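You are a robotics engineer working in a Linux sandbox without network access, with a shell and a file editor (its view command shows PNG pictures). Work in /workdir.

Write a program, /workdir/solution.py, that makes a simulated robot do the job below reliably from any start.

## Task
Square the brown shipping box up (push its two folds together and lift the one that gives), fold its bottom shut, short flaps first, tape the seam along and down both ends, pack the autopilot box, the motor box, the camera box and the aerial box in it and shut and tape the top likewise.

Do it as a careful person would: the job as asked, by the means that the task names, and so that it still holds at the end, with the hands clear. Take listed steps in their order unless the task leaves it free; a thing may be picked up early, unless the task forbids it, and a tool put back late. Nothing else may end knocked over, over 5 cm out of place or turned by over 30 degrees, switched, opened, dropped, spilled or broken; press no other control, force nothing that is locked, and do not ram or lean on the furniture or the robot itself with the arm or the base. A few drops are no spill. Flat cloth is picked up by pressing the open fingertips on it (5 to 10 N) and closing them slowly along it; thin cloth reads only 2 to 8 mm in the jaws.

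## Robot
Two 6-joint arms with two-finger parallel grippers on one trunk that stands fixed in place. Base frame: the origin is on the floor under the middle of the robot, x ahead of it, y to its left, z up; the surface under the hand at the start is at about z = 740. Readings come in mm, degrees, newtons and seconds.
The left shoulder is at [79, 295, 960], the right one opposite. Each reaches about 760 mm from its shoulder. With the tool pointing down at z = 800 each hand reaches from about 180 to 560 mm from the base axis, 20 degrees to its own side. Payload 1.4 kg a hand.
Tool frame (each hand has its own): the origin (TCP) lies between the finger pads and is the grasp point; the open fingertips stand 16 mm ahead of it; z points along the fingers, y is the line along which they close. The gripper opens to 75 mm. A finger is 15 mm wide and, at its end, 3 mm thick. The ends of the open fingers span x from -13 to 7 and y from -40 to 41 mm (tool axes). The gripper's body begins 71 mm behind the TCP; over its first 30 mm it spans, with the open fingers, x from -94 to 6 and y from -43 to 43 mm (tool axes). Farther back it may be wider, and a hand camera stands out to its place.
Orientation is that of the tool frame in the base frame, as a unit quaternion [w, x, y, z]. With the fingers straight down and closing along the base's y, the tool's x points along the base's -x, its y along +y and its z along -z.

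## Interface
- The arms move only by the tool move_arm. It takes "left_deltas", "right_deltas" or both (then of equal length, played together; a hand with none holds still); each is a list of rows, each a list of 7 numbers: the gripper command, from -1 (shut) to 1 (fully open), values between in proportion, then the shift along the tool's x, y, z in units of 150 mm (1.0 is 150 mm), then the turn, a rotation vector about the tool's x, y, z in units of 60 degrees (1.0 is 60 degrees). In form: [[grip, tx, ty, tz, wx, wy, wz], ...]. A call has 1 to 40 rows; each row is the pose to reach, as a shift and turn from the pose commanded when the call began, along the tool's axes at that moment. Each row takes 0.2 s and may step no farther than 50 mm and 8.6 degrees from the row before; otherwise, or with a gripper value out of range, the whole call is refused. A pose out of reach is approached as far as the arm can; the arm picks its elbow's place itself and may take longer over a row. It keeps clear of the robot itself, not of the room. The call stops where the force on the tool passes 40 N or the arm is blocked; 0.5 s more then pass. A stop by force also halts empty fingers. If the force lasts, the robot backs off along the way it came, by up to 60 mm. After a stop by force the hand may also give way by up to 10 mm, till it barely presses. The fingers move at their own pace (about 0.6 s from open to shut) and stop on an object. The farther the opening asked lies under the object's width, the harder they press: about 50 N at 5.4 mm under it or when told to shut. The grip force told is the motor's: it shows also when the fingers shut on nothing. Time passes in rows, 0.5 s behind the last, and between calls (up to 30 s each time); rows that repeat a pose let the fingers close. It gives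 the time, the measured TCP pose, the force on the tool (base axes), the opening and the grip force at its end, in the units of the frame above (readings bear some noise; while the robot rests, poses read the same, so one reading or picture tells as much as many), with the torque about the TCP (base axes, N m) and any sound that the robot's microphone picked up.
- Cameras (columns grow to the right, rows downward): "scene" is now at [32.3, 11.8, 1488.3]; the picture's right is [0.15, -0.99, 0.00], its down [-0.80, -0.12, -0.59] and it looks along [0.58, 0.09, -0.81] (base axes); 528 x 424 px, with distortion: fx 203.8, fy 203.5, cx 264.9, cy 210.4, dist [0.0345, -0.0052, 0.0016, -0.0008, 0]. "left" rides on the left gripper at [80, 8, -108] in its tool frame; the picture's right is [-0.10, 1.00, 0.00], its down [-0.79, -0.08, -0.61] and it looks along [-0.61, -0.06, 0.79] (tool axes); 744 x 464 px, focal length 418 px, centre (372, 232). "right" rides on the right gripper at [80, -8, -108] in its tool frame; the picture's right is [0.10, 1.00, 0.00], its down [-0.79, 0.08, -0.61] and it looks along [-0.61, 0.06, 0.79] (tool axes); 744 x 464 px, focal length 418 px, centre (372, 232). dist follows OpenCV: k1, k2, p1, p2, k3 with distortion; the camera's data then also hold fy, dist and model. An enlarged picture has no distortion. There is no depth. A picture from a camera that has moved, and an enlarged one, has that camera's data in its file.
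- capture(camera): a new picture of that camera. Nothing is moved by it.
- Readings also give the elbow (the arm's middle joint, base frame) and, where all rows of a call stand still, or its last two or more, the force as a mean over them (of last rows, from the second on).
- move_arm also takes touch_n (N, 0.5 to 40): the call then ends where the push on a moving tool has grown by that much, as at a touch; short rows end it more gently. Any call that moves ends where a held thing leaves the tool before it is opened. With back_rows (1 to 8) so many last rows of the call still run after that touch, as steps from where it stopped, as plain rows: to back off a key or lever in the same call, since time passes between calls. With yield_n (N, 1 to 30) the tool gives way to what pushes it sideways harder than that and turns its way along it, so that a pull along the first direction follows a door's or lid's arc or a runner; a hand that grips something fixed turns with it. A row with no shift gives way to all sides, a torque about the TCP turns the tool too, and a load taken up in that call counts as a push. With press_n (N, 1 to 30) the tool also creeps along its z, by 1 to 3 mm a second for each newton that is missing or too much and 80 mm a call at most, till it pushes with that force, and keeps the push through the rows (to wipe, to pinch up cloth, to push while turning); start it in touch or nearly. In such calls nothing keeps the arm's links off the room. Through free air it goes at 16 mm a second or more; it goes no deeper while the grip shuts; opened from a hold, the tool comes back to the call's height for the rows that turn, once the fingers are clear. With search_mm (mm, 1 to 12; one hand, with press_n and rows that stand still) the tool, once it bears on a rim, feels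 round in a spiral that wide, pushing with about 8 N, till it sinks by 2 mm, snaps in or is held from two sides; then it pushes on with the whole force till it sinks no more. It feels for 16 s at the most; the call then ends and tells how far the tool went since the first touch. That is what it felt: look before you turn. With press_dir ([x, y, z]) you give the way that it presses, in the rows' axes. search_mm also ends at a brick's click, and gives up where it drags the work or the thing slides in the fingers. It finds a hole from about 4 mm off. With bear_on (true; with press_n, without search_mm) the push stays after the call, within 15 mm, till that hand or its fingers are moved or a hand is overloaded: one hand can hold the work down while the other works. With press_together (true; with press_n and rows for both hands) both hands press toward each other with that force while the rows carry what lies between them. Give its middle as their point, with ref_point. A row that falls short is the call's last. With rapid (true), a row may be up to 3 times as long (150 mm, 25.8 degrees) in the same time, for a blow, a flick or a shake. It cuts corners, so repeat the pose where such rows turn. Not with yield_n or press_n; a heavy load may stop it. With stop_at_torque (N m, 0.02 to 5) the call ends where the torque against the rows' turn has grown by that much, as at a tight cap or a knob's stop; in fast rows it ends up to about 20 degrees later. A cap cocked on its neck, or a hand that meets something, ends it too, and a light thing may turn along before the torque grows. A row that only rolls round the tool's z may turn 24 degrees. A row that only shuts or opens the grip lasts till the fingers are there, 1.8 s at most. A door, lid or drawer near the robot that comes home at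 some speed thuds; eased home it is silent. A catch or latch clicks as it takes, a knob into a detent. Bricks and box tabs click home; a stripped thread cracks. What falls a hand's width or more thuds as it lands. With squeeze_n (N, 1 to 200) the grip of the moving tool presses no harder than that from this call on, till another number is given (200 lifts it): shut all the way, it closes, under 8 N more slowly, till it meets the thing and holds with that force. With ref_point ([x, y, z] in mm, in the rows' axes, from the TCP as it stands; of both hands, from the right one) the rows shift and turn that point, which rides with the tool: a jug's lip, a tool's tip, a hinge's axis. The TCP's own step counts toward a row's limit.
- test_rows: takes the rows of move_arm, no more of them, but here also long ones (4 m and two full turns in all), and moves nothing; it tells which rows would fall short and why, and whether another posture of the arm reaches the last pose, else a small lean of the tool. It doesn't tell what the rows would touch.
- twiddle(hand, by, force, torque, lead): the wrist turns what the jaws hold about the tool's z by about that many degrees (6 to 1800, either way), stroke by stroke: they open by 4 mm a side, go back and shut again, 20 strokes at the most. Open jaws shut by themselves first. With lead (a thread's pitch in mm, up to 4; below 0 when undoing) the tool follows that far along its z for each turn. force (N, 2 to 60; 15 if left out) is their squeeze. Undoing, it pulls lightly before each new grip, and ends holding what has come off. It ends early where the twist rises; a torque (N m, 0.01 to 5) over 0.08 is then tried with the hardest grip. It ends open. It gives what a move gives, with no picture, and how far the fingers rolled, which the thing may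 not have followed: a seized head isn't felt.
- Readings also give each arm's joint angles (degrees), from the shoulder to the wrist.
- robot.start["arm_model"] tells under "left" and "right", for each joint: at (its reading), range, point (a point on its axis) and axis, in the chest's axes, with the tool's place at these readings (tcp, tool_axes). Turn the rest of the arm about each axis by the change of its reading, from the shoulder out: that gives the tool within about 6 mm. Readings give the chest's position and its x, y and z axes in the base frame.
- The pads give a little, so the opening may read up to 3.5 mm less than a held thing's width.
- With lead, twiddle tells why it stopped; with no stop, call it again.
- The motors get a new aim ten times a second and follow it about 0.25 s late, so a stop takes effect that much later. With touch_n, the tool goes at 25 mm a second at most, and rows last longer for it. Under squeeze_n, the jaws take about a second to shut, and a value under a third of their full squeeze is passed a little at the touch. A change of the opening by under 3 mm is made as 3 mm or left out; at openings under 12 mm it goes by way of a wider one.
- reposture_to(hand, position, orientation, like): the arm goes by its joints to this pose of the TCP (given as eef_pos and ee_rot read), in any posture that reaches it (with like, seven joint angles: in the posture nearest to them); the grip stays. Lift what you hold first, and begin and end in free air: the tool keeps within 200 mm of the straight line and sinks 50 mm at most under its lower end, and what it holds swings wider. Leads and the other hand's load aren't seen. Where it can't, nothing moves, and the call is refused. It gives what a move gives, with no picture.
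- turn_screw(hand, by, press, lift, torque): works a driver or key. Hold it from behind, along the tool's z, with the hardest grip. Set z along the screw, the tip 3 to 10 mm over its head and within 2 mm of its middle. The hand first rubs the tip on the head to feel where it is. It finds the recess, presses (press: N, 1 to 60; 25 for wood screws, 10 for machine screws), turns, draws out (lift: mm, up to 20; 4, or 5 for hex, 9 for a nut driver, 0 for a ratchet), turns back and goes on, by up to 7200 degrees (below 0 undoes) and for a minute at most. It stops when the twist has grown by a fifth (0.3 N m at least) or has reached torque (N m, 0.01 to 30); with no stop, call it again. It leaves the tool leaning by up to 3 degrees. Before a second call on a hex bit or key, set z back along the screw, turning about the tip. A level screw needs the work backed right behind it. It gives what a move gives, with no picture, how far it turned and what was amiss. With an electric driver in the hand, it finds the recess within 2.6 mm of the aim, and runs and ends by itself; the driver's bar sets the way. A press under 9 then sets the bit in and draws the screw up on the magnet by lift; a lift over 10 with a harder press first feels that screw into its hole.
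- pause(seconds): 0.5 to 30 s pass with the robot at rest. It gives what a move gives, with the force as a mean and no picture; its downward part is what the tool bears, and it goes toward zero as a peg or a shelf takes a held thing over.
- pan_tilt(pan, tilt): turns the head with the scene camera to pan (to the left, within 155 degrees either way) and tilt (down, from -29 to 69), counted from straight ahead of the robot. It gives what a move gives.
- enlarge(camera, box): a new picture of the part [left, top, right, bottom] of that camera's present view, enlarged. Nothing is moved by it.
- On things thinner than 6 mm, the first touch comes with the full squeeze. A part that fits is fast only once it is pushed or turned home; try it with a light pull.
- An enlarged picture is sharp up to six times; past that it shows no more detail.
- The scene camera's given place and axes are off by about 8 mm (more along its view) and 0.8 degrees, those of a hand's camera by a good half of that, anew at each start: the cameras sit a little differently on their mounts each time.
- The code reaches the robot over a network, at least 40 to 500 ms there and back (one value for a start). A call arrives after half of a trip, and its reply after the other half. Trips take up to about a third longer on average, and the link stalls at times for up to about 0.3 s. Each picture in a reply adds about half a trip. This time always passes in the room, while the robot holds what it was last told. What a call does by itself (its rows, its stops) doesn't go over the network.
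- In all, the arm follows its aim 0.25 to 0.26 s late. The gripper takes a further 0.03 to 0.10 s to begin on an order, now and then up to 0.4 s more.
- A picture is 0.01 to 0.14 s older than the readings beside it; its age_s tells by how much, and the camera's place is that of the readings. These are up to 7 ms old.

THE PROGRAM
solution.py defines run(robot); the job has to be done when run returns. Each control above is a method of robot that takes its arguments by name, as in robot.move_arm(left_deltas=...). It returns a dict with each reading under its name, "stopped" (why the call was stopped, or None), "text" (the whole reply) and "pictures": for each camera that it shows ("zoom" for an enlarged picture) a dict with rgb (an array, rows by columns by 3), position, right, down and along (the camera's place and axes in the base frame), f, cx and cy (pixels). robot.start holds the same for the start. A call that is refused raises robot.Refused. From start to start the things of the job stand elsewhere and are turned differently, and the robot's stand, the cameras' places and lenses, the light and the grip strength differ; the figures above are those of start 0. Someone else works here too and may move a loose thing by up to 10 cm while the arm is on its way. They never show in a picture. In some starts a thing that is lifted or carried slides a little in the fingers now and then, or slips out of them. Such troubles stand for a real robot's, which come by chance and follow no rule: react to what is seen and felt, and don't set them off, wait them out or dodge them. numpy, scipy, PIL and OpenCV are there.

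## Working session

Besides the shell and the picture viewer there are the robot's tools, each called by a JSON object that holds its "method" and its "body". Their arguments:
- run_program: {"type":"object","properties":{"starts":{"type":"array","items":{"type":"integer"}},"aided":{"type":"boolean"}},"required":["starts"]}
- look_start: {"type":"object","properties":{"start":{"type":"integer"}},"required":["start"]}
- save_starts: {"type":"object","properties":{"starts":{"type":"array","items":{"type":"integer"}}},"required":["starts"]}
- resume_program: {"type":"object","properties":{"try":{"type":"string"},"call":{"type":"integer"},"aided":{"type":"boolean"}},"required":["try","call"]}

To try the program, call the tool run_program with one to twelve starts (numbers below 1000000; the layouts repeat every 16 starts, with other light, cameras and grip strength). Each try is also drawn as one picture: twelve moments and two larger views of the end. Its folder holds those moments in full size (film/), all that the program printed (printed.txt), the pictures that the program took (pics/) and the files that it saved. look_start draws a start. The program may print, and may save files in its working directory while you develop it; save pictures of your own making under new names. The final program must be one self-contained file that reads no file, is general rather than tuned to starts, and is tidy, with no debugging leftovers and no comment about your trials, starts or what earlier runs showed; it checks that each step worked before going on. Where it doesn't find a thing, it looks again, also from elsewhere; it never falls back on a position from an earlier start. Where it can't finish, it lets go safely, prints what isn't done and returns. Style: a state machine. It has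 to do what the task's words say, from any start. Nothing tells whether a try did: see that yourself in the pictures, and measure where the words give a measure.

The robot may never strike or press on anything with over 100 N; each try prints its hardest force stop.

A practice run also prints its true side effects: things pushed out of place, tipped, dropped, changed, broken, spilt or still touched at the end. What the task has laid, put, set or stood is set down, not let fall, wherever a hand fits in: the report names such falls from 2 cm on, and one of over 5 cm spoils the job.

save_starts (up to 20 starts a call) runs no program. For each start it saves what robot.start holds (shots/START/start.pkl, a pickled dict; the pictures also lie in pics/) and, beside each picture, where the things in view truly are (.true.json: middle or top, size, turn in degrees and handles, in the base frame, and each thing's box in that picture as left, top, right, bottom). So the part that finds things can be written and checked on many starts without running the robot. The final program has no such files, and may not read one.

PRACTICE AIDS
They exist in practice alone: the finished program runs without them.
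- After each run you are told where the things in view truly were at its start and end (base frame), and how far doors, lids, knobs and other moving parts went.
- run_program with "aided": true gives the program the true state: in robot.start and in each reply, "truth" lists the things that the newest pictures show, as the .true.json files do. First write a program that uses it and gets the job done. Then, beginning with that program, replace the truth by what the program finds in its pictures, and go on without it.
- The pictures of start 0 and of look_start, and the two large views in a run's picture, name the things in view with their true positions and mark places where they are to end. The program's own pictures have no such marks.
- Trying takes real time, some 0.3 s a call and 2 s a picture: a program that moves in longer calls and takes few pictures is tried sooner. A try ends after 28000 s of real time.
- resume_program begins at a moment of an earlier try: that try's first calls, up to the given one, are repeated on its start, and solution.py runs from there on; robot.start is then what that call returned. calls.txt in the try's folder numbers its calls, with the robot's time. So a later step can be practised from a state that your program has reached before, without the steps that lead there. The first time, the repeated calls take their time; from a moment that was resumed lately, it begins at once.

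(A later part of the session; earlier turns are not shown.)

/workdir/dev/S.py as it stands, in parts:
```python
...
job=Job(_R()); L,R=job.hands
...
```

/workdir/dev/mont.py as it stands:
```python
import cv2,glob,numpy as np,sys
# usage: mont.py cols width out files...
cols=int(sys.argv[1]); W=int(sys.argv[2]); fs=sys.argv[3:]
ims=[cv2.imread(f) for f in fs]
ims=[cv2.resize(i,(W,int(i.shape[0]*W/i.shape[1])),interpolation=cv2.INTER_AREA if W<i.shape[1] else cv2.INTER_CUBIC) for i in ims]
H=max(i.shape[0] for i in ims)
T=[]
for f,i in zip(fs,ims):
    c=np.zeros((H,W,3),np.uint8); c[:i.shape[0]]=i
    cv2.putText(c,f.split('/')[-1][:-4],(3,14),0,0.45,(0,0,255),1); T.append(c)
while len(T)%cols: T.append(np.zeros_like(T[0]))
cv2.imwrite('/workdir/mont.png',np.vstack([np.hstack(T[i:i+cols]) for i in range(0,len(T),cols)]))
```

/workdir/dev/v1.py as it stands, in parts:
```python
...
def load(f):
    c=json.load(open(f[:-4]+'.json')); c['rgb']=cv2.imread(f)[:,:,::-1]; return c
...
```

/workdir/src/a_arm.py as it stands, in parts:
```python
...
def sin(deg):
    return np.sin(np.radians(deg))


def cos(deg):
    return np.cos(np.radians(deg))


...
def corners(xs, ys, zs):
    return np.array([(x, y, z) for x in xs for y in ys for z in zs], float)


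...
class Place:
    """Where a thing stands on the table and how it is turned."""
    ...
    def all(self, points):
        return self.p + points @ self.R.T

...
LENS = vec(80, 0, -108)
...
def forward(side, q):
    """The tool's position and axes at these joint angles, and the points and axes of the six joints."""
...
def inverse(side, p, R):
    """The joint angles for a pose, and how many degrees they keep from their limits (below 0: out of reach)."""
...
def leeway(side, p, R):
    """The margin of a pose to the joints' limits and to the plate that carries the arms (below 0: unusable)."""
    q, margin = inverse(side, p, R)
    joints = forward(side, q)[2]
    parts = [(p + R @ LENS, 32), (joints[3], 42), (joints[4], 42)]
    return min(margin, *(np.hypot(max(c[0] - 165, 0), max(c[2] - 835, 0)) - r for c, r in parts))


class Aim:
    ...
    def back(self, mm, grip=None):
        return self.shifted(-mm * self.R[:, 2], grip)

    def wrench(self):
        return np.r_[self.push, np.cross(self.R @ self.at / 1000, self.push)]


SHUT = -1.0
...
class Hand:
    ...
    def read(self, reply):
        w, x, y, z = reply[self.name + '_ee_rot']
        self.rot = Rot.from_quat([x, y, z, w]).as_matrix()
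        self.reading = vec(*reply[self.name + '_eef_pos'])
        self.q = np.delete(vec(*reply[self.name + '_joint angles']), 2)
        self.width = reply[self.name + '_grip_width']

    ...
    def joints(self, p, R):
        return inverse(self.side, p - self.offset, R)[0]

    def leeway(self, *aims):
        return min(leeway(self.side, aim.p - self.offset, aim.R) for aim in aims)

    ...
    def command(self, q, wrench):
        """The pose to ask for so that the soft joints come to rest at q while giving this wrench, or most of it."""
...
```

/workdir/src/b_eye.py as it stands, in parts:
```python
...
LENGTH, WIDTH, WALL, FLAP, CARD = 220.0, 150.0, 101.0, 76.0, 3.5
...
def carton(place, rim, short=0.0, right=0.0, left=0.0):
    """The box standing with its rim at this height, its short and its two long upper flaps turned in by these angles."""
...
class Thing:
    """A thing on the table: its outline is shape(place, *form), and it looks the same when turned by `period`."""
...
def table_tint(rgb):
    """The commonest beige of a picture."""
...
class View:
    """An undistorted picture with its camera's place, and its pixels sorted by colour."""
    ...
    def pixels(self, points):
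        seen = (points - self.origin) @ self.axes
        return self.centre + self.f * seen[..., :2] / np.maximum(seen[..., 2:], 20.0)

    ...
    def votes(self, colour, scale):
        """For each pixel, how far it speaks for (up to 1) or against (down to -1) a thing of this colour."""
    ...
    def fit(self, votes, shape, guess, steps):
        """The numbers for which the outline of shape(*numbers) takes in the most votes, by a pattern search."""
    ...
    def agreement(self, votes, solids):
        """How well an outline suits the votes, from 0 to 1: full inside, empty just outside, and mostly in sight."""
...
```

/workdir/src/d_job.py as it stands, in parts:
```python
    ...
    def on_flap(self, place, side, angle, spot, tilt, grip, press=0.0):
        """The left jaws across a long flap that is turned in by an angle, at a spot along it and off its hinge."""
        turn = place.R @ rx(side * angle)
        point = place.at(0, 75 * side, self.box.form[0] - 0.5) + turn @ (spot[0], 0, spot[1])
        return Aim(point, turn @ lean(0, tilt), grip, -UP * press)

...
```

```bash
cd /workdir && cut -c1-200 runs/066_start3/log.txt | sed -n '/== square/,$p' | head -130
```

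```text
== square #82 t129
 .square:1105 #83 t133 L[459 75 780] e[2 -2 0] r0 F[-5 0 2] w0 R[466 -332 781] e[1 2 1] r0 F[-4 0 1] w0 
 see #84 shipping ok [0.81] (462 -48 271) [2 76] err(1 2 -1) 
 .square:1106 #85 t135 L[457 76 753] e[0 -1 -1] r0 F[2 0 2] w0 R[464 -332 755] e[0 2 1] r0 F[-1 0 2] w0 
 .square:1108 #86 t136 L[453 79 739] e[-4 2 2] r1 F[-1 1 8] w0 R[462 -333 740] e[-3 1 3] r0 F[-4 0 9] w0 
 .square:1111 #87 t139 L[453 77 740] e[-4 -2 0] r1 F[-2 6 10] w0 R[459 -294 742] e[-4 3 0] r1 F[3 -8 1] w0 
 .square:1113 #88 t140 L[452 76 740] e[-4 -3 0] r1 F[-4 9 11] w0 R[461 -292 754] e[-3 5 -3] r1 F[2 -11 -1] w0 
 .square:1115 #89 t142 L[452 75 740] e[-5 -4 1] r1 F[0 18 15] w0 R[464 -286 760] e[0 11 1] r2 F[0 -23 1] w0 
 .square:1116 #90 t144 L[453 78 740] e[-4 -1 1] r1 F[-3 9 10] w0 R[464 -281 790] e[1 9 0] r2 F[0 -11 0] w0 
 .square:1118 #91 t148 L[453 80 740] e[-4 1 1] r1 F[-2 2 6] w0 R[460 -134 870] e[-1 -1 1] r0 F[-6 -4 0] w0 
 .square:1120 #93 t155 L[454 80 740] e[-3 1 1] r1 F[1 2 4] w0 R[464 -274 818] e[1 -1 0] r0 F[2 0 1] w0 
 .square:1122 #94 t156 L[456 107 797] e[-1 1 -2] r0 F[-3 0 0] w0 R[462 -304 833] e[-2 0 -5] r1 F[1 -1 -1] w0 
== check_square #94 t156
 see #96 shipping ok [0.82] (466 -27 272) [42 76] err(3 4 0) 
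== overbend #96 t159
 .overbend:1145 #97 t165 L[317 -34 791] e[1 -2 1] r0 F[-2 2 3] w0 R[473 -284 829] e[-2 0 -1] r0 F[-2 -1 0] w0 
 see #98 shipping ok [0.84] (466 -21 272) [42 76] err(3 10 0) leftW=45
 .overbend:1146 #99 t166 L[356 -31 754] e[-1 -1 -2] r0 F[-1 1 2] w0 
 .overbend:1148 #102 t170 L[352 -28 741] e[-5 2 -1] r1 F[-6 5 17] w0 
 .overbend:1150 #103 t175 R[470 -56 841] e[3 -13 14] r1 F[2 -7 12] w0 
 .overbend:1153 #105 t182 R[472 -183 868] e[0 -1 -1] r1 F[5 2 0] w0 
 .overbend:1150 #106 t185 R[468 -55 842] e[1 -12 15] r1 F[0 -7 10] w0 
 .overbend:1153 #108 t192 R[470 -184 868] e[-2 -2 -2] r1 F[-2 0 -1] w0 
 .overbend:1155 #109 t194 L[318 -35 787] e[1 -3 -3] r0 F[2 -2 -3] w0 R[473 -209 884] e[1 -2 -1] r1 F[-3 0 -2] w0 
== check_square #109 t194
 see #111 shipping ok [0.81, 0.81] (483 -38 269) [94 76] err(1 -4 0) leftW=92 left_b=3
== stand #111 t200
 .stand:1178 #112 t204 L[365 140 822] e[0 -1 0] r0 F[-1 0 2] w50 R[358 -205 820] e[-1 1 -2] r0 F[-2 0 0] w50 
 see #113 shipping ok [0.82] (484 -38 269) [94 76] err(2 -4 0) leftW=92 left_b=3
 .stand:1179 #114 t206 L[346 89 795] e[-1 0 -2] r0 F[1 1 2] w50 R[340 -153 796] e[-2 0 -1] r1 F[0 -1 2] w50 
 .stand:1181 #118 t211 L[392 75 801] e[0 -3 4] r1 F[-1 2 1] w50 R[389 -144 795] e[2 -1 -1] r0 F[0 0 -4] w50 
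 .stand:1184 #120 t214 L[391 80 797] e[0 2 0] r2 F[-1 0 2] w3 R[387 -147 797] e[-1 -3 0] r3 F[2 0 -1] w3 
 .stand:1187 #121 t217 L[372 88 941] e[1 6 2] r3 F[-4 3 0] w3 R[368 -146 941] e[-1 -6 2] r3 F[-3 -1 -1] w3 
 .stand:1189 #122 t220 L[380 82 948] e[1 0 3] r0 F[1 -2 1] w14 
 .stand:1191 #124 t222 L[379 86 947] e[0 4 2] r3 F[1 0 0] w3 
 .stand:1189 #125 t225 R[376 -140 948] e[-2 0 3] r0 F[2 1 0] w14 
 .stand:1191 #127 t228 R[376 -145 947] e[-2 -5 1] r3 F[-1 -2 1] w3 
 .stand:1192 #128 t231 L[421 93 977] e[12 7 9] r5 F[-3 4 -1] w3 R[422 -141 981] e[13 -5 13] r5 F[-1 -2 5] w3 
 .stand:1194 #130 t234 L[390 82 1001] e[-8 -4 -7] r4 F[-5 3 -3] w30 R[390 -132 994] e[-8 4 -13] r4 F[-2 -1 -2] w30 
== check_stand #130 t234
 stands dict_values([np.float64(0.751699005220132), np.float64(0.7066389024987751)])
== short_flaps #132 t237
 see #134 shipping ok [0.76, 0.76] (466 -17 269) [177 0 0 0] err(5 1 0) leftW=89
 .short_flaps:1313 #135 t244 L[466 139 974] e[3 -2 -1] r0 F[-2 1 1] w0 R[461 -176 975] e[1 0 0] r0 F[-1 0 -1] w0 
 see #136 shipping ok [0.75, 0.75] (465 -17 270) [177 0 0 0] err(4 1 1) front_t=3 leftW=89
 .short_flaps:1314 #137 t246 L[461 108 968] e[-2 -1 -3] r1 F[0 1 2] w0 R[460 -143 967] e[0 1 -4] r1 F[0 0 0] w0 
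 .short_flaps:1316 #141 t252 L[464 65 870] e[2 4 7] r1 F[1 -2 2] w0 R[463 -100 872] e[3 -4 9] r1 F[-1 2 2] w0 
 depths [np.float64(47.45450977943608), np.float64(46.43373120887338)]
 snap #143 front_t=3 leftW=89 left_b=154 {'centre': [383.0, -14.0, 866.0], 'yaw': -91.0, 'tilt': 90}
 .short_flaps:1320 #144 t260 L[465 89 1006] e[3 2 6] r1 F[3 -2 0] w0 R[461 -126 1007] e[0 -3 7] r1 F[-1 -1 -2] w0 
== ready_gun #144 t260
 see #146 tape ok [0.85] (528 -435 5) 
 see #148 tape ok [0.85] (528 -435 5) 
 .take_gun:1394 #149 t272 R[465 -456 810] e[-1 2 1] r0 F[-4 2 1] w60 
 see #150 tape ok [0.84] (524 -437 4) err(-1 6 0) 
 .take_gun:1396 #152 t274 R[491 -457 753] e[0 -2 -1] r0 F[-3 1 1] w60 
 .take_gun:1399 #154 t277 R[495 -457 755] e[4 -2 0] r1 F[0 0 1] w22 
 .take_gun:1406 #155 t279 R[498 -457 797] e[7 -2 3] r1 F[-1 1 -6] w22 
 .leave_gun:1411 #156 t282 R[464 -475 799] e[0 0 4] r0 F[-1 1 -4] w22 
 .leave_gun:1413 #158 t284 R[468 -475 763] e[4 0 8] r1 F[-3 1 0] w22 
 .leave_gun:1416 #159 t287 R[449 -499 815] e[2 0 -3] r0 F[3 -2 0] w60 
== ready_gun #160 t290
 see #162 tape ok [0.85] (472 -438 55) 
== swivel #162 t293
 see #164 shipping ok [0.75, 0.75] (461 -17 268) [177 90 0 0] err(2 -1 0) leftW=89 left_b=91 right_b=86
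 .slide:1279 #165 t302 L[388 4 1015] e[1 -1 -1] r0 F[-4 2 -2] w50 
 see #166 shipping ok [0.81] (464 -12 268) [177 90 0 0] err(5 4 0) front_t=4 leftW=89 left_b=91 right_b=86
 .slide:1280 #167 t304 L[387 3 958] e[1 -2 -2] r1 F[3 -2 0] w50 
 .slide:1282 #170 t310 L[391 -95 961] e[-2 8 0] r1 F[-1 4 2] w3 
 .slide:1284 #173 t314 L[399 -108 1018] e[6 -6 2] r2 F[-4 6 -4] w46 
== swivel #173 t314
 see #175 shipping ok [0.76, 0.76] (458 -52 -28) [177 90 0 0] err(8 -4 3) front_t=4 leftW=88 left_b=91 right_b=86
== long_flaps #175 t319
 .long_flaps:1339 #176 t324 L[312 -58 972] e[0 1 -2] r0 F[-2 2 1] w48 
 see #177 shipping ok [0.8] (449 -48 -28) [177 90 0 0] err(-1 0 3) front_t=4 leftW=88 left_b=91 right_b=86
 .long_flaps:1340 #178 t326 L[345 -74 960] e[1 2 -3] r1 F[-1 2 0] w48 
 .long_flaps:1342 #180 t329 L[345 -77 963] e[1 -1 0] r0 F[-1 3 0] w3 
 .long_flaps:1345 #181 t332 L[358 -58 965] e[0 0 0] r0 F[-1 0 1] w3 STOP stopped in row 10 (left hand): the arm was blocked; the commanded pose is now the measured one
!! Trouble a move was stopped: stopped in row 10 (left hand): the arm was blocked; the commanded pose is now the measured one [('long_flaps', 1345), ('do', 366)]
== let_go #181 t332
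 .relax:1629 #182 t333 L[358 -58 964] e[0 0 0] r0 F[0 -1 1] w3 R[308 -417 994] e[1 0 -2] r1 F[-1 0 0] w0 
 .let_go:1651 #183 t335 L[355 -56 956] e[-3 2 -8] r2 F[0 0 0] w25 
 .draw_back:1635 #184 t336 L[317 -24 979] e[-3 3 -11] r3 F[3 -2 0] w25 
 .draw_back:1635 #185 t338 R[295 -410 1055] e[1 1 -3] r1 F[-3 0 -3] w0 
== swivel #185 t338
 see #187 shipping ok [0.76, 0.76] (460 -44 -35) [177 90 0 0] err(7 -4 3) front_b=13 leftW=88 left_b=91 right_b=85
== long_flaps #187 t342
 .long_flaps:1339 #188 t346 L[311 -29 961] e[-3 5 -13] r3 F[0 2 1] w48 
 see #189 shipping ok [0.73, 0.74] (463 -44 -34) [177 90 0 0] err(10 -4 4) front_b=13 leftW=88 left_b=91 right_b=85
 .long_flaps:1340 #190 t348 L[338 -49 947] e[-5 6 -16] r4 F[-2 1 1] w48 
 .long_flaps:1342 #193 t352 L[345 -56 962] e[1 -2 0] r0 F[-1 0 0] w3 
 .long_flaps:1345 #194 t356 L[368 -12 925] e[-1 6 -5] r3 F[0 -2 9] w3 
 snap #196 front_b=73 front_t=3 leftW=87 left_b=91 right_b=88 {'centre': [411.0, -90.0, 866.0], 'yaw': -34.0, 'tilt': 90}
 .long_flaps:1349 #197 t364 L[339 -2 968] e[3 0 9] r2 F[2 -3 -1] w19 
 .long_flaps:1339 #198 t366 L[397 94 965] e[-3 4 -7] r3 F[1 -3 0] w48 
 see #199 shipping ok [0.73, 0.74] (458 -24 -32) [177 90 42 0] err(5 -1 3) front_b=39 front_t=4 leftW=88 left_b=91 right_b=86
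 .long_flaps:1340 #200 t368 L[425 72 951] e[-5 3 -14] r4 F[-4 1 1] w48 
 .long_flaps:1342 #202 t371 L[431 68 966] e[1 0 1] r0 F[0 0 0] w3 
 .long_flaps:1345 #203 t375 L[398 29 929] e[-6 -1 -1] r2 F[1 -1 11] w3 
 snap #205 back_b=73 front_b=39 front_t=3 leftW=90 left_b=91 right_b=89 {'centre': [398.0, -100.0, 868.0], 'yaw': -36.0, 'tilt': 90}
 .long_flaps:1349 #206 t383 L[376 62 956] e[-2 3 -2] r1 F[2 0 -4] w19 
== hold #206 t383
 see #208 shipping ok [0.79, 0.79] (446 -40 -35) [177 90 42 42] err(2 -1 0) front_b=39 front_t=3 leftW=89 left_b=91 right_b=87
 .hold:1365 #209 t392 L[394 -9 993] e[-6 0 -15] r4 F[-3 3 -3] w75 
 see #210 shipping ok [0.86] (453 -34 -36) [177 90 42 42] err(9 5 -1) back_b=41 front_b=39 front_t=3 leftW=89 left_b=91 right_b=87
 .hold:1366 #211 t394 L[397 -11 962] e[-3 -2 -11] r2 F[2 -2 4] w75 
 .hold:1368 #215 t399 L[390 2 915] e[-10 11 -6] r3 F[-2 1 21] w45 
 see #216 shipping ok [0.91] (444 -26 -37) [177 90 90 90] err(1 10 -2) back_b=90 front_b=90 front_t=3 leftW=88 left_b=91 right_b=90
== tape #216 t399
 see #218 tape ok [0.85] (472 -438 55) 
 .take_gun:1394 #219 t406 R[452 -487 810] e[-3 5 -2] r1 F[-4 3 0] w60 
 see #220 tape ok [0.85] (472 -439 56) err(-1 6 5) 
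 .take_gun:1396 #224 t411 R[462 -484 755] e[-1 -2 1] r0 F[0 0 1] w60 
 .take_gun:1399 #226 t414 R[460 -480 752] e[-2 2 -1] r1 F[-2 0 1] w22 
 .take_gun:1406 #227 t416 R[462 -481 794] e[-1 0 1] r0 F[2 -1 -7] w22 
 .tape:1517 #229 t426 R[484 -119 983] e[4 2 7] r2 F[-1 0 -4] w22 
 .land:1476 #230 t428 R[481 -119 955] e[2 2 2] r1 F[2 0 -2] w22 
 roll #233 s7 e [-7 -10 -11] d0 F [0 -1 2] land
 .land:1476 #234 t433 R[480 -122 954] e[1 -1 2] r1 F[-1 0 -5] w22 
 roll #237 s4 e [-4 -2 0] d0 F [3 2 7] land
 .tape:1519 #238 t439 R[568 -118 946] e[2 -1 -2] r1 F[-7 -1 -7] w22 
 .land:1476 #239 t441 R[564 -115 872] e[2 -1 0] r0 F[3 0 -2] w22 
 roll #241 s2 e [8 3 2] d0 F [13 1 -2] !rip land
 .land:1476 #242 t446 R[565 -114 871] e[2 0 -1] r0 F[-5 -1 -6] w22 
 roll #245 s2 e [1 0 2] d0 F [10 3 -3] land
 roll #249 s15 e [0 -2 -5] d0 F [10 -1 -6] !rip 
 roll #253 s34 e [0 -4 -6] d0 F [9 -1 -7] !rip 
 .tape:1523 #254 t461 R[551 -108 953] e[-1 -2 0] r1 F[-4 -1 -7] w22 
```

```bash
cd /workdir && for s in 3 0 5 7; do ls -l --time-style=full-iso runs/066_start$s | awk '{print $7,$9}' | tr '\n' ' '; echo; ls -l --time-style=full-iso runs/066_start$s/pics | awk '{print $7,$9}' | sed -n '2p;$p' | tr '\n' ' '; echo; done; nproc; grep -n "^18[01] " runs/066_start3/calls.txt | cut -c1-300; ls runs/066_start0/pics | grep png | tr '\n' ' ' | cut -c1-1200
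```

```text
  00:00:00.000000000 calls.txt 19:56:14.941940653 film 00:00:00.000000000 film.png 19:55:15.197938469 log.txt 19:52:30.257135502 pics 19:55:15.201938470 printed.txt 19:36:56.787188521 solution.py 19:52:12.525931793 state.txt 
00:00:00.000000000 000_left.json 00:00:00.000000000 260_zoom.png 
  00:00:00.000000000 calls.txt 19:43:30.585912716 film 00:00:00.000000000 film.png 19:42:59.589911584 log.txt 19:42:59.088864936 pics 19:42:42.297910952 printed.txt 19:36:58.182231648 solution.py 19:42:44.617911036 state.txt 
00:00:00.000000000 000_left.json 00:00:00.000000000 126_zoom.png 
  00:00:00.000000000 calls.txt 19:41:31.781908374 film 00:00:00.000000000 film.png 19:41:17.277907844 log.txt 19:41:17.025857560 pics 19:40:46.493906719 printed.txt 19:36:57.415935364 solution.py 19:40:51.393906898 state.txt 
00:00:00.000000000 000_left.json 00:00:00.000000000 101_left.png 
  00:00:00.000000000 calls.txt 19:45:12.673916448 film 00:00:00.000000000 film.png 19:44:40.821915284 log.txt 19:44:40.276132565 pics 19:44:24.165914675 printed.txt 19:36:49.949898074 solution.py 19:44:40.381915267 state.txt 
00:00:00.000000000 000_left.json 00:00:00.000000000 161_zoom.png 
2
180:180 328.6 s move_arm
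181:181 331.7 s move_arm
000_left.png 000_right.png 000_scene.png 002_scene.png 004_zoom.png 005_zoom.png 008_zoom.png 009_zoom.png 011_zoom.png 012_zoom.png 014_zoom.png 015_zoom.png 019_zoom.png 020_zoom.png 021_zoom.png 022_zoom.png 023_zoom.png 024_zoom.png 025_zoom.png 026_zoom.png 027_zoom.png 029_zoom.png 030_zoom.png 031_zoom.png 032_zoom.png 036_left.png 049_zoom.png 050_zoom.png 051_zoom.png 052_zoom.png 054_zoom.png 057_zoom.png 061_zoom.png 063_zoom.png 082_zoom.png 085_zoom.png 100_zoom.png 102_zoom.png 104_zoom.png 105_zoom.png 109_zoom.png 111_zoom.png 112_zoom.png 116_zoom.png 118_zoom.png 119_zoom.png 122_zoom.png 125_zoom.png 126_zoom.png 
```

View /workdir/runs/066_start0/film.png

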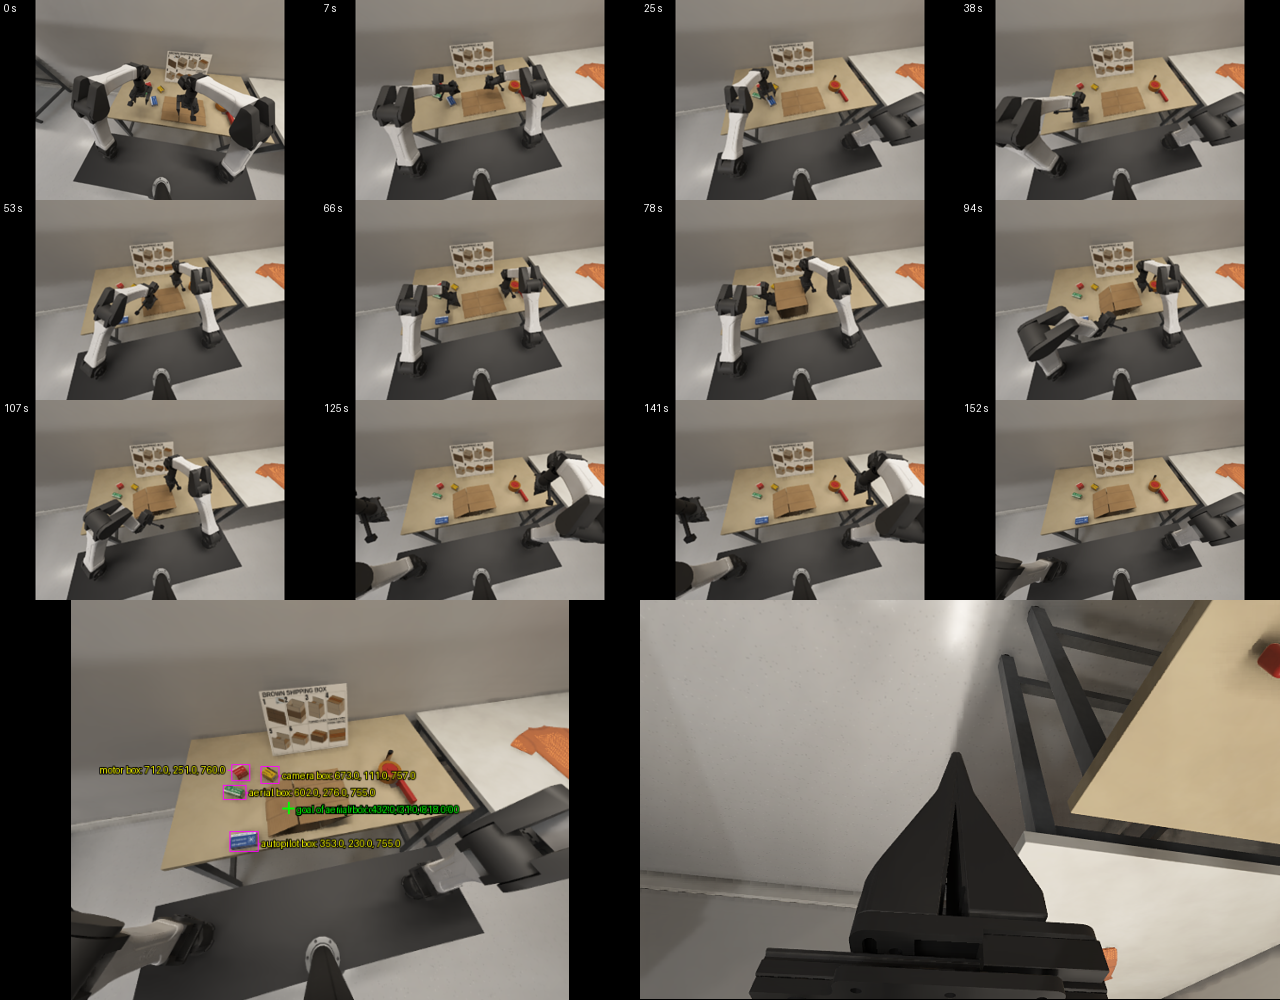

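```bash
cd /workdir && ls runs/066_start0/film runs/066_start7/film runs/066_start3/film | tr '\n' ' '; python3 - <<'E'
from PIL import Image
import glob
fs=sorted(glob.glob('runs/066_start0/film/*'))
print(Image.open(fs[8]).size)
E
```

```text
runs/066_start0/film: 00_0s.png 01_7s.png 02_25s.png 03_38s.png 04_53s.png 05_66s.png 06_78s.png 07_94s.png 08_107s.png 09_125s.png 10_141s.png 11_152s.png  runs/066_start3/film: 00_0s.png 01_20s.png 02_45s.png 03_67s.png 04_91s.png 05_121s.png 06_159s.png 07_200s.png 08_252s.png 09_314s.png 10_388s.png 11_461s.png  runs/066_start7/film: 00_0s.png 01_7s.png 02_32s.png 03_44s.png 04_63s.png 05_77s.png 06_95s.png 07_110s.png 08_132s.png 09_151s.png 10_187s.png 11_202s.png (640, 400)
```

```bash
cd /workdir && python3 - <<'E'
from PIL import Image
a=Image.open('runs/066_start0/film/08_107s.png').crop((200,90,440,260)).resize((600,425),Image.LANCZOS)
b=Image.open('runs/066_start7/film/09_151s.png').crop((200,90,440,260)).resize((600,425),Image.LANCZOS)
c=Image.open('runs/066_start0/pics/085_zoom.png').resize((600,482))
d=Image.open('runs/066_start0/pics/100_zoom.png').resize((600,482))
m=Image.new('RGB',(1200,907));m.paste(a,(0,0));m.paste(b,(600,0));m.paste(c,(0,425));m.paste(d,(600,425));m.save('mont.png')
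E
```

```text
(no output)
```

View /workdir/mont.png

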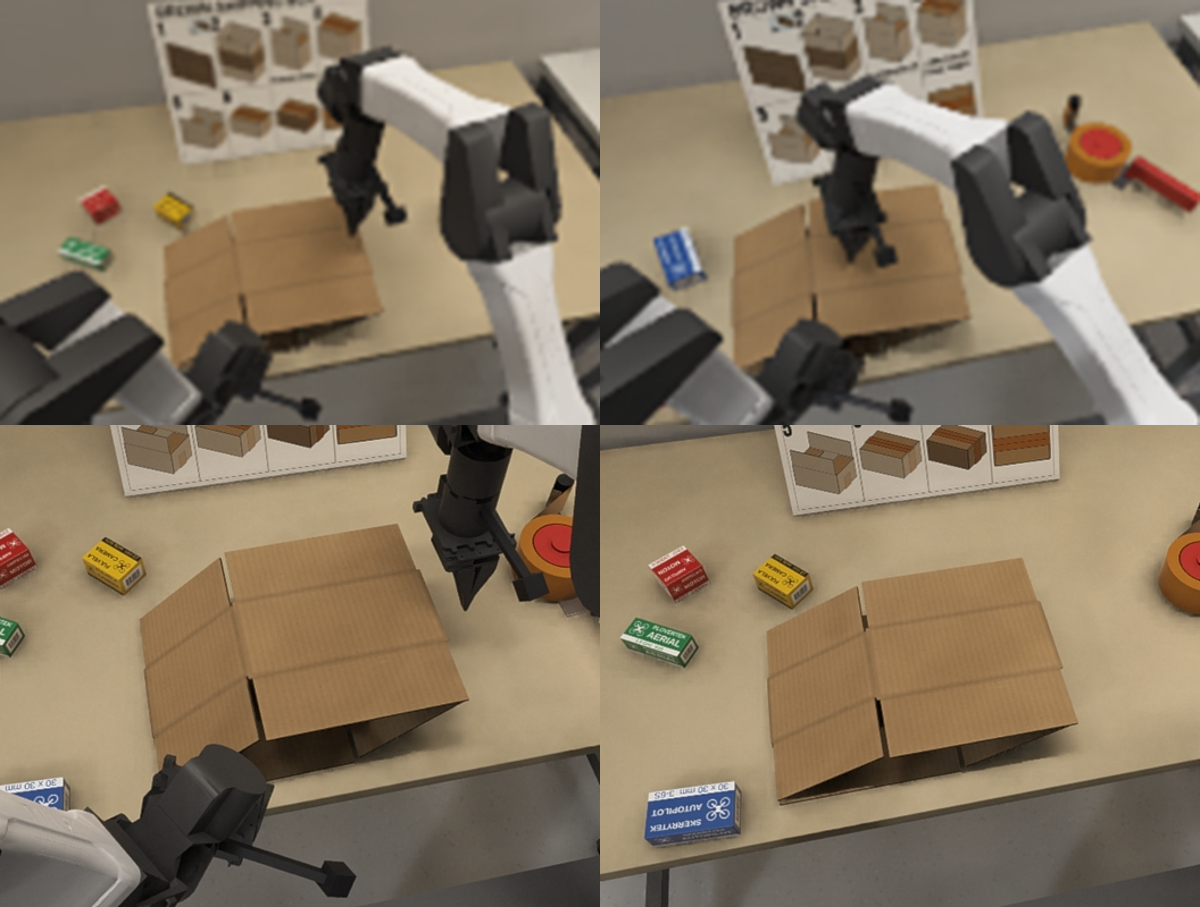

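```bash
cd /workdir && cat dev/S.py dev/st.py dev/dry.py dev/ed.py; grep -n "" runs/066_start3/calls.txt | sed -n '1,5p'; ls runs/066_start3/pics | grep png | tail -22 | tr '\n' ' '
```

```text
import glob,pickle,json
exec(''.join(open(f).read() for f in sorted(glob.glob('/workdir/src/*.py'))))
np.set_printoptions(precision=0,suppress=True,linewidth=200)
class _R:
    start=pickle.load(open('/workdir/shots/3/start.pkl','rb'))
job=Job(_R()); L,R=job.hands
def lw(h,a): return '%s%s%.0f'%(h.name[0],h.joints(a.p,a.R),h.leeway(a))
# st.py TRY [CALL]: job state
import sys,pickle,zlib,base64
L=[l.split() for l in open('/workdir/runs/%s/state.txt'%sys.argv[1])]
def P(p): return p and '(%.0f %.0f %.0f)'%(p[2]['x'],p[2]['y'],p[2]['yaw'])
for l in [x for x in L if len(sys.argv)<3 or x[0]==sys.argv[2]]:
    d=pickle.loads(zlib.decompress(base64.b64decode(l[2])))['job']
    print(l[0],l[1],'box',P(d['box'][2]['place']),*[(k,P(d[k])) for k in ('station','packing','gun_home')])
"""dry run of solution.py (dev build) with stub perception: dry.py LAYOUT [STATE]"""
import sys, pickle, os, json, glob, time, numpy as np
sys.path.insert(0,'/workdir'); n=int(sys.argv[1]); os.makedirs(f'/tmp/dry{n}',exist_ok=True); os.chdir(f'/tmp/dry{n}')
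import solution as S
from scipy.spatial.transform import Rotation as Rot
EDGE=[(315,525),(215,325),(185,340),(250,485),(235,485),(220,490),(175,350),(325,490),(265,525),(265,325),(225,485),(250,390),(175,525),(310,485),(280,380),(300,485)][n]
T={}
for f in glob.glob(f'/workdir/shots/{n}/pics/*.true.json'): T.update({t['name']:t for t in json.load(open(f))['things']})
if os.path.exists('/workdir/dev/extra.json'): X=json.load(open('/workdir/dev/extra.json')).get(str(n),{})
else: X={}
class Fake:
    class Refused(Exception): pass
    def __init__(s):
        s.start=pickle.load(open(f'/workdir/shots/{n}/start.pkl','rb')); s.r=dict(s.start); s.r.update(stopped=None,text='',clock=0); s.r.pop('truth',0); s.cmd={h:(np.array(s.r[h+'_eef_pos']),Rot.from_quat(np.roll(s.r[h+'_ee_rot'],-1)).as_matrix()) for h in ('left','right')}
    def move_arm(s,**k):
        for h in job.hands:
            if h.name+'_deltas' in k:
                rows=k[h.name+'_deltas']; assert len(rows)<=40
                p,R=h.aim.p,h.aim.R
                s.r[h.name+'_eef_pos']=list(p); s.r[h.name+'_ee_rot']=list(np.roll(Rot.from_matrix(R).as_quat(),1)); s.r[h.name+'_joint angles']=list(np.insert(h.joints(p,R),2,0))
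                s.r[h.name+'_grip_width']=max(37.5*(1+rows[-1][0]),s.thick())
        s.r['clock']+=.2*len(rows)+.7; s.r['text']='heard: rip' if HEAR[0] else ''
        return dict(s.r)
    def thick(s):
        f=sys._getframe()
        while f:
            if f.f_code.co_name in ('pick',) : return f.f_locals['grasp'].width
            if f.f_code.co_name in ('take_gun',) : return 22
            if f.f_code.co_name in ('stand','slide','long_flaps') : return 2.5
            f=f.f_back
        return job.held.form[1] if job.held and job.held.form else 22 if job.held else 0
    def pause(s,seconds): s.r['clock']+=seconds; return dict(s.r)
    def __getattr__(s,n): return lambda **k: dict(s.r)
HEAR=[True]
job=S.Job(S.Counted(Fake()))
def true(th):
    k={'shipping box':'brown shipping box','tape gun':'red tape gun'}.get(th.name,th.name+' box')
    if k in X: return S.Place(*X[k])
    if k in T: return S.Place(*T[k]['centre'][:2],T[k]['yaw'])
    return S.Place(*{'brown shipping box':(420,-313 if n==1 else -130,0),'red tape gun':(500,-600 if n in (2,11,14) else -470,0)}[k])
class V:
    light=np.zeros((5,5))
    def sample(s,im,grid): return (grid[...,0]>EDGE[0])&(grid[...,1]<EDGE[1])&(grid[...,1]>EDGE[1]-1200)&~((grid[...,0]>(565 if n==6 else 700))&(grid[...,1]<-20))
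    def any(s,*a): pass
    def hide(s,*a): pass
    def blobs(s,*a): return []
    def find(s,th,*a):
        if th.shape is S.carton: th.place=S.Place(455,-25,-90)
        return (th.shape is S.carton,)
    def cover(s,*a): return np.zeros((5,5),np.uint8)
    def fingertip(s,h): return np.zeros(2)
def glance(th,loose=()):
    th.place=th.place or true(th)
    return True
job.sight=lambda th: (S.DEV.update(fit=(1,th.place,(0,0,0,0))), (th.place,0))[1]; job.sight_held=lambda *a: (np.zeros(3),0.)
job.glance=glance; job.search=lambda th,*a: glance(th); job.tell_ends=lambda: None
job.eye.look=lambda *a: V(); job.eye.turn=lambda *a: None
S.instrument(job); S.snap=lambda *a: None; job.eye.calibrate=lambda s: None
job.tape_seen=lambda: 0. if sys._getframe(1).f_code.co_name=='check_over' else 1.
DEF={}
_cmd=S.Hand.command
def cmd2(h,q,w):
    p,R=_cmd(h,q,w); f=sys._getframe()
    while f.f_code.co_name not in S.STATES: f=f.f_back
    d=np.linalg.norm(p-S.forward(h.side,q)[0]); dq=S.inverse(h.side,p,R)[0]-q
    k=(f.f_code.co_name,job.end,h.name); DEF[k]=max(DEF.get(k,(0,)),(round(d),round(float(np.linalg.norm(w[:3]))),np.round(dq).astype(int).tolist())); return p,R
S.Hand.command=cmd2
t=time.time(); job.run(); 
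if len(sys.argv)>2: print(*[(k,v) for k,v in DEF.items() if v[0]>75],sep='\n')
L=open('log.txt').read().splitlines()
print(n,'cpu %.0f'%(time.time()-t),'t %.0f'%S.DEV['t'],'calls',S.DEV['n'],' '.join(l.split()[1] if l.split()[1]!='stop' else '|' for l in L if l.startswith('=='))[17:].replace('short_flaps','sh').replace('long_flaps','lo').replace('check_square','cs'),*[l for l in L if l.startswith('!!')][:1])
A,B,C,D,M,Z='src/a_arm.py','src/b_eye.py','src/c_job.py','src/d_job.py','src/e_main.py','dev/z_dev.py'
import os; os.chdir('/workdir')
def sub(f,a,b):
    s=open(f).read(); assert s.count(a)==1,(f,s.count(a),a); open(f,'w').write(s.replace(a,b))
def fn(f,name,new):
    """replace a method by new text"""
    import re
    s=open(f).read(); m=re.search(r'^( *)(@staticmethod\n *)?def %s\(.*\n'%name,s,re.M); assert m,name
    ind=len(m.group(1)); e=re.search(r'\n+(?= {0,%d}\S)|\Z'%ind,s[m.end():])
    open(f,'w').write(s[:m.start()]+new.strip('\n')+s[m.end()+e.start():])
1:1 1.3 s pan_tilt
2:2 1.5 s capture
3:3 5.7 s move_arm
4:4 5.9 s enlarge
5:5 6.3 s enlarge
162_zoom.png 165_zoom.png 167_zoom.png 175_zoom.png 179_zoom.png 181_zoom.png 183_zoom.png 196_zoom.png 199_zoom.png 201_zoom.png 211_zoom.png 213_zoom.png 224_zoom.png 226_zoom.png 234_zoom.png 237_zoom.png 244_zoom.png 248_zoom.png 250_zoom.png 256_zoom.png 258_zoom.png 260_zoom.png 
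```

```bash
cd /workdir && cat > /tmp/t.py <<'E'
exec(open('/workdir/dev/S.py').read())
job.box=Thing('shipping box','brown',carton,(177.,90.,0.,0.)); 
for pl in (Place(458,-52,-28),Place(460,-44,-35)):
  job.box.place=pl; h=L
  side=-1
  for tilt in range(72,55,-2):
    def pinch(angle, grip, back=0.0, press=0.0):
        aim = job.on_flap(pl, side, angle, (-104, 51), tilt, grip, press)
        return aim.back(back) if back else aim
    if h.leeway(*(pinch(a,SHUT,b) for a,b in ((0,38),(42,38),(74,0))))>2: break
  print('tilt',tilt)
  for a,pr in ((0,0),(0,10),(12,10),(25,10),(37,10),(50,10),(74,10)):
    m=pinch(a,SHUT,0,pr); q=h.joints(m.p,m.R); p,Rr=h.command(q,m.wrench()); qc=inverse(1,p,Rr)[0]
    print(a,pr,m.p,q,'cmd',p,qc,round(np.linalg.norm(p-m.p)),'lens',p+Rr@LENS,forward(1,qc)[2][2:5].ravel())
E
python3 /tmp/t.py; python3 dev/mont.py 2 500 runs/066_start3/pics/201_zoom.png runs/066_start3/pics/211_zoom.png runs/066_start3/pics/213_zoom.png runs/066_start3/pics/224_zoom.png
```

```text
tilt 72
0 0 [331. -69. 968.] [ 65.   7. 129. -24. 125.  13.] cmd [331. -69. 968.] [ 65.   7. 129. -24. 125.  13.] 0 lens [218. -10. 925.] [  82.  254. 1222.  174.   60. 1088.  203.   -2. 1061.]
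0 10 [331. -69. 968.] [ 65.   7. 129. -24. 125.  13.] cmd [308. -32. 892.] [ 65.  10. 132. -12. 122.  13.] 87 lens [193.  38. 883.] [  88.  241. 1220.  173.   61. 1064.  198.   10. 1017.]
12 10 [336. -60. 966.] [ 60.   4. 134. -28. 117.  22.] cmd [309. -19. 884.] [ 60.   7. 137. -15. 116.  21.] 96 lens [190.  42. 878.] [  86.  254. 1222.  182.   87. 1059.  211.   37. 1013.]
25 10 [341. -50. 963.] [ 55.   3. 139. -34. 109.  32.] cmd [311.  -9. 874.] [ 55.   6. 142. -21. 108.  31.] 103 lens [187.  43. 873.] [  86.  262. 1223.  190.  113. 1047.  223.   64. 1003.]
37 10 [345. -42. 957.] [ 51.   3. 144. -43. 101.  41.] cmd [313.  -2. 865.] [ 51.   7. 147. -29. 101.  40.] 106 lens [186.  41. 869.] [  92.  261. 1222.  195.  135. 1030.  234.   88.  988.]
50 10 [349. -35. 949.] [ 46.   7. 148. -54.  94.  52.] cmd [317.   1. 855.] [ 46.  10. 151. -40.  94.  50.] 106 lens [188.  35. 866.] [ 107.  251. 1220.  200.  154. 1006.  243.  108.  968.]
74 10 [354. -26. 931.] [ 41.  23. 153. -81.  85.  74.] cmd [328.  -2. 839.] [ 41.  26. 155. -67.  86.  72.] 98 lens [198.  21. 864.] [ 164.  211. 1197.  205.  176.  950.  256.  132.  919.]
tilt 72
0 0 [332. -46. 968.] [ 60.   1. 136. -27. 113.   8.] cmd [332. -46. 967.] [ 60.   1. 136. -27. 113.   8.] 0 lens [227.  27. 925.] [  72.  280. 1224.  178.   97. 1086.  213.   37. 1061.]
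0 10 [332. -46. 968.] [ 60.   1. 136. -27. 113.   8.] cmd [304.  -6. 887.] [ 60.   4. 139. -15. 112.   8.] 94 lens [198.  76. 884.] [  79.  267. 1223.  177.   99. 1063.  207.   49. 1018.]
12 10 [338. -37. 966.] [ 54.  -1. 139. -30. 105.  17.] cmd [306.   4. 881.] [ 54.   2. 143. -17. 104.  17.] 100 lens [194.  78. 880.] [  77.  276. 1224.  188.  121. 1059.  222.   73. 1014.]
25 10 [344. -28. 963.] [ 49.  -1. 143. -36.  95.  28.] cmd [310.  12. 874.] [ 49.   2. 146. -22.  96.  27.] 103 lens [192.  76. 877.] [  79.  278. 1224.  199.  143. 1047.  238.   98. 1004.]
37 10 [349. -21. 957.] [ 43.   1. 146. -43.  87.  38.] cmd [315.  15. 868.] [ 43.   4. 149. -29.  88.  36.] 102 lens [193.  71. 876.] [  88.  273. 1223.  207.  161. 1031.  252.  119.  990.]
50 10 [354. -14. 949.] [ 38.   6. 149. -54.  80.  49.] cmd [321.  16. 862.] [ 38.   9. 152. -40.  80.  47.] 98 lens [197.  64. 876.] [ 109.  261. 1221.  214.  177. 1007.  264.  138.  969.]
74 10 [360.  -6. 931.] [ 33.  23. 152. -80.  70.  73.] cmd [335.  12. 851.] [ 33.  26. 155. -67.  71.  71.] 85 lens [209.  50. 877.] [ 175.  226. 1197.  223.  196.  951.  280.  159.  922.]
```

View /workdir/mont.png

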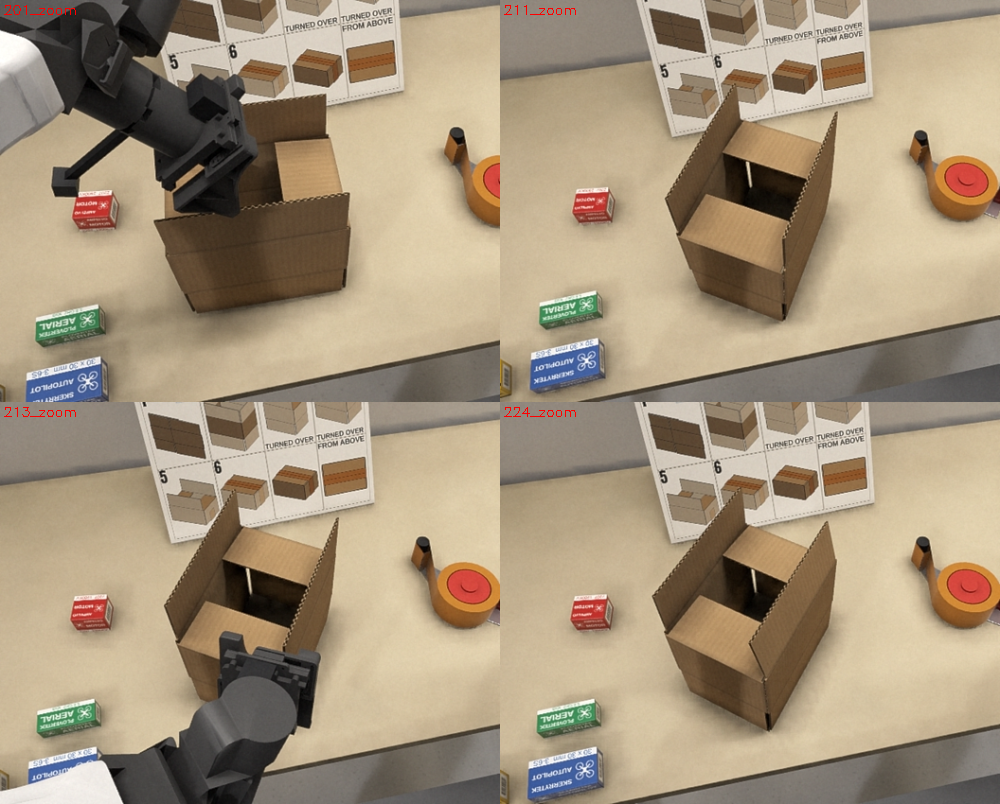

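```bash
cd /workdir && cat dev/P.py; cat > /tmp/t.py <<'E'
exec(open('/workdir/dev/S.py').read())
from PIL import Image
def pic(f):
    d=json.load(open(f.replace('.png','.json'))); d=d.get('camera',d); d['rgb']=np.array(Image.open(f).convert('RGB')); return d
print(json.load(open('/workdir/runs/066_start3/pics/211_zoom.json')))
E
python3 /tmp/t.py; ls runs/066_start3/pics | sed -n '60,75p' | tr '\n' ' '
```

```text
exec(open('/workdir/dev/S.py').read())
from PIL import Image
np.set_printoptions(precision=1)
def pic(f):
    d=json.load(open(f[:-4]+'.json')); d['rgb']=np.array(Image.open(f).convert('RGB')); return d
def draw(v,d,solids,out='/workdir/mont.png'):
    im=d['rgb'].copy()
    for s in solids: cv2.polylines(im,[cv2.convexHull(np.int32(v.pixels(s)))],True,(255,0,255),1)
    Image.fromarray(im).save(out)
{'position': [28.0, -15.7, 1484.3], 'right': [-0.2066, -0.9784, 0.0], 'down': [-0.8208, 0.1733, -0.5443], 'along': [0.5325, -0.1124, -0.8389], 'f': 531.9, 'cx': 314.7, 'cy': 229.8, 'age_s': 0.066}
051_zoom.png 055_left.json 055_left.png 069_zoom.json 069_zoom.png 070_zoom.json 070_zoom.png 071_zoom.json 071_zoom.png 072_zoom.json 072_zoom.png 076_left.json 076_left.png 090_zoom.json 090_zoom.png 091_zoom.json 
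```

```bash
cd /workdir && cat > /tmp/t.py <<'E'
exec(open('/workdir/dev/P.py').read())
D='/workdir/runs/066_start3/pics/'
tt=table_tint(pic(D+'002_scene.png')['rgb'])
ims=[]
for f,pl,form in (('162',Place(461,-18,-91),(177,0,0,0)),('211',Place(450,-48,-31),(177,90,0,0)),('244',Place(444,-39,-35),(177,90,41,39))):
    d=pic(D+f+'_zoom.png'); v=View(d,tt,(3.9,-1,-1.6),Rot.from_rotvec(np.radians([.1,0,.2])).as_matrix())
    vo=v.votes('brown',1)
    a=d['rgb'].copy(); b=np.dstack([(vo*100+128).astype(np.uint8)]*3)
    for s in carton(pl,*form):
        for im in (a,b): cv2.polylines(im,[cv2.convexHull(np.int32(v.pixels(s)))],True,(255,0,255),1)
    ims.append(np.vstack([a[40:400,120:480],b[40:400,120:480]]))
Image.fromarray(np.hstack(ims)).save('/workdir/mont.png')
E
python3 /tmp/t.py
```

```text
(no output)
```

View /workdir/mont.png

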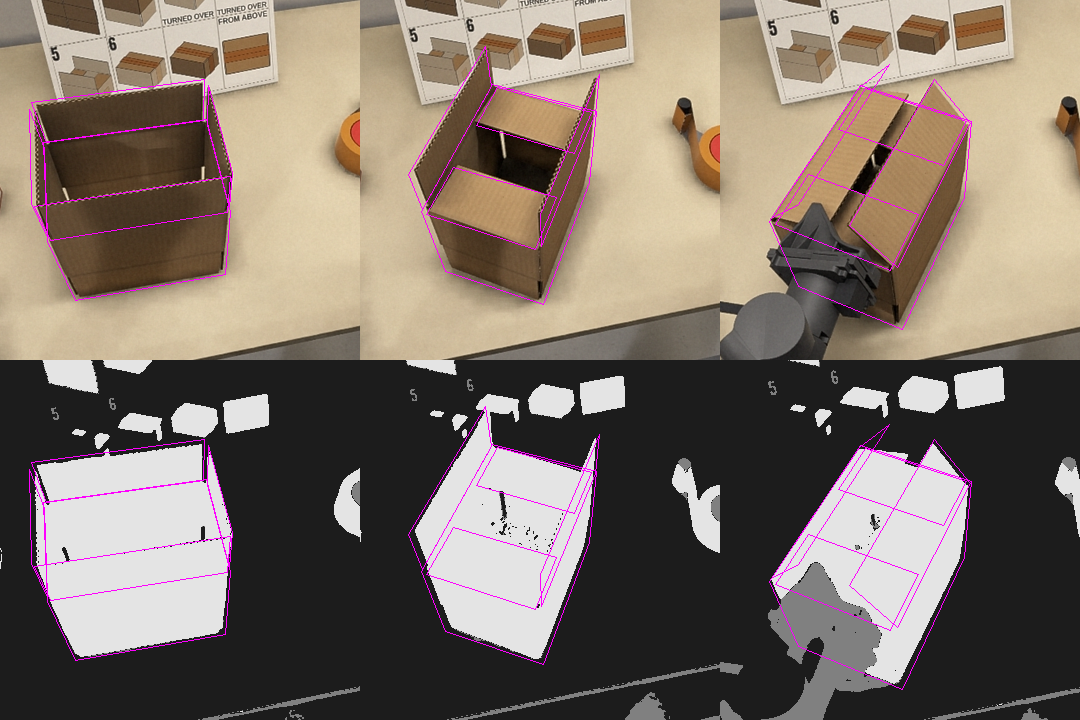

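```bash
cd /workdir && cat > /tmp/t.py <<'E'
exec(open('/workdir/dev/P.py').read())
D='/workdir/runs/066_start3/pics/'
tt=table_tint(pic(D+'002_scene.png')['rgb'])
def carton2(place, rim, short, right, left, a,b,c):
    u, v = LENGTH / 2 + a, WIDTH / 2 + a
    solids = [corners((-u, u), (-v, v), (0, rim))]
    F=FLAP+c
    for s, long in ((1, left), (-1, right)):
        solids.append(np.r_[corners((s * u,), (b - v, v - b), (rim - CARD,)),
                            corners((s * (u - F * sin(short)),), (b - v, v - b), (rim - CARD + F * cos(short),))])
        solids.append(np.r_[corners((b - u, u - b), (s * v,), (rim,)),
                            corners((b - u, u - b), (s * (v - F * sin(long)),), (rim + F * cos(long),))])
    return [place.all(solid) for solid in solids]
for f,pl,form in (('162',Place(461,-18,-91),(177,0,0,0)),('165',Place(461,-18,-91),(177,0,0,0)),('199',Place(459,-16,-91),(177,90,0,0)),('211',Place(450,-48,-31),(177,90,0,0)),('224',Place(453,-40,-38),(177,90,13,0)),('248',Place(444,-39,-35),(177,90,39,41))):
  for cal in (((3.9,-1,-1.6),Rot.from_rotvec(np.radians([.1,0,.2])).as_matrix()),):
    d=pic(D+f+'_zoom.png'); v=View(d,tt,*cal)
    vo=v.votes('brown',1)
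    sh=lambda x,y,yaw,a,b,c: carton2(Place(x,y,yaw),*form,a,b,c)
    r,_=v.fit(vo,sh,(pl.x,pl.y,pl.yaw,2,4,0),(8,8,4,3,3,3))
    print(f,r-(pl.x,pl.y,pl.yaw,0,0,0),round(v.agreement(vo,sh(*r)),2),end=' | ')
    for a,b,c in ((3.5,4,0),(1,2,-1)):
        r,_=v.fit(vo,sh,(pl.x,pl.y,pl.yaw,a,b,c),(8,8,4,0,0,0))
        print((r-(pl.x,pl.y,pl.yaw,0,0,0))[:3],round(v.agreement(vo,sh(*r)),2),end=' ')
    print()
E
python3 /tmp/t.py
```

```text
162 [ 2.  -1.  -0.5  0.5  5.1 -5.2] 0.93 | [ 5.  -0.6  1. ] 0.75 [ 1.  -1.  -0.8] 0.87 
165 [ 1.  -1.  -0.5 -0.2  4.4 -2.8] 0.92 | [ 5.4 -1.4  0.3] 0.75 [ 0.5 -1.  -1. ] 0.87 
199 [ 1.   0.  -1.5 -0.1  4.2 -4.1] 0.96 | [ 3. -1.  0.] 0.75 [ 0.   1.  -1.5] 0.88 
211 [ 1.   0.  -1.  -2.3  3.6  3.2] 0.92 | [ 6.  -3.5  2.8] 0.76 [ 4.5 -1.5  1.2] 0.85 
224 [-0.  -0.5 -0.8 -1.8  4.9  0.2] 0.94 | [ 6. -5.  3.] 0.78 [ 2.6 -1.   0.8] 0.88 
248 [ 2.   2.  -0.5 -1.4  2.9 -4.3] 0.96 | [3.  0.5 2.2] 0.79 [3. 1. 0.] 0.89 
```

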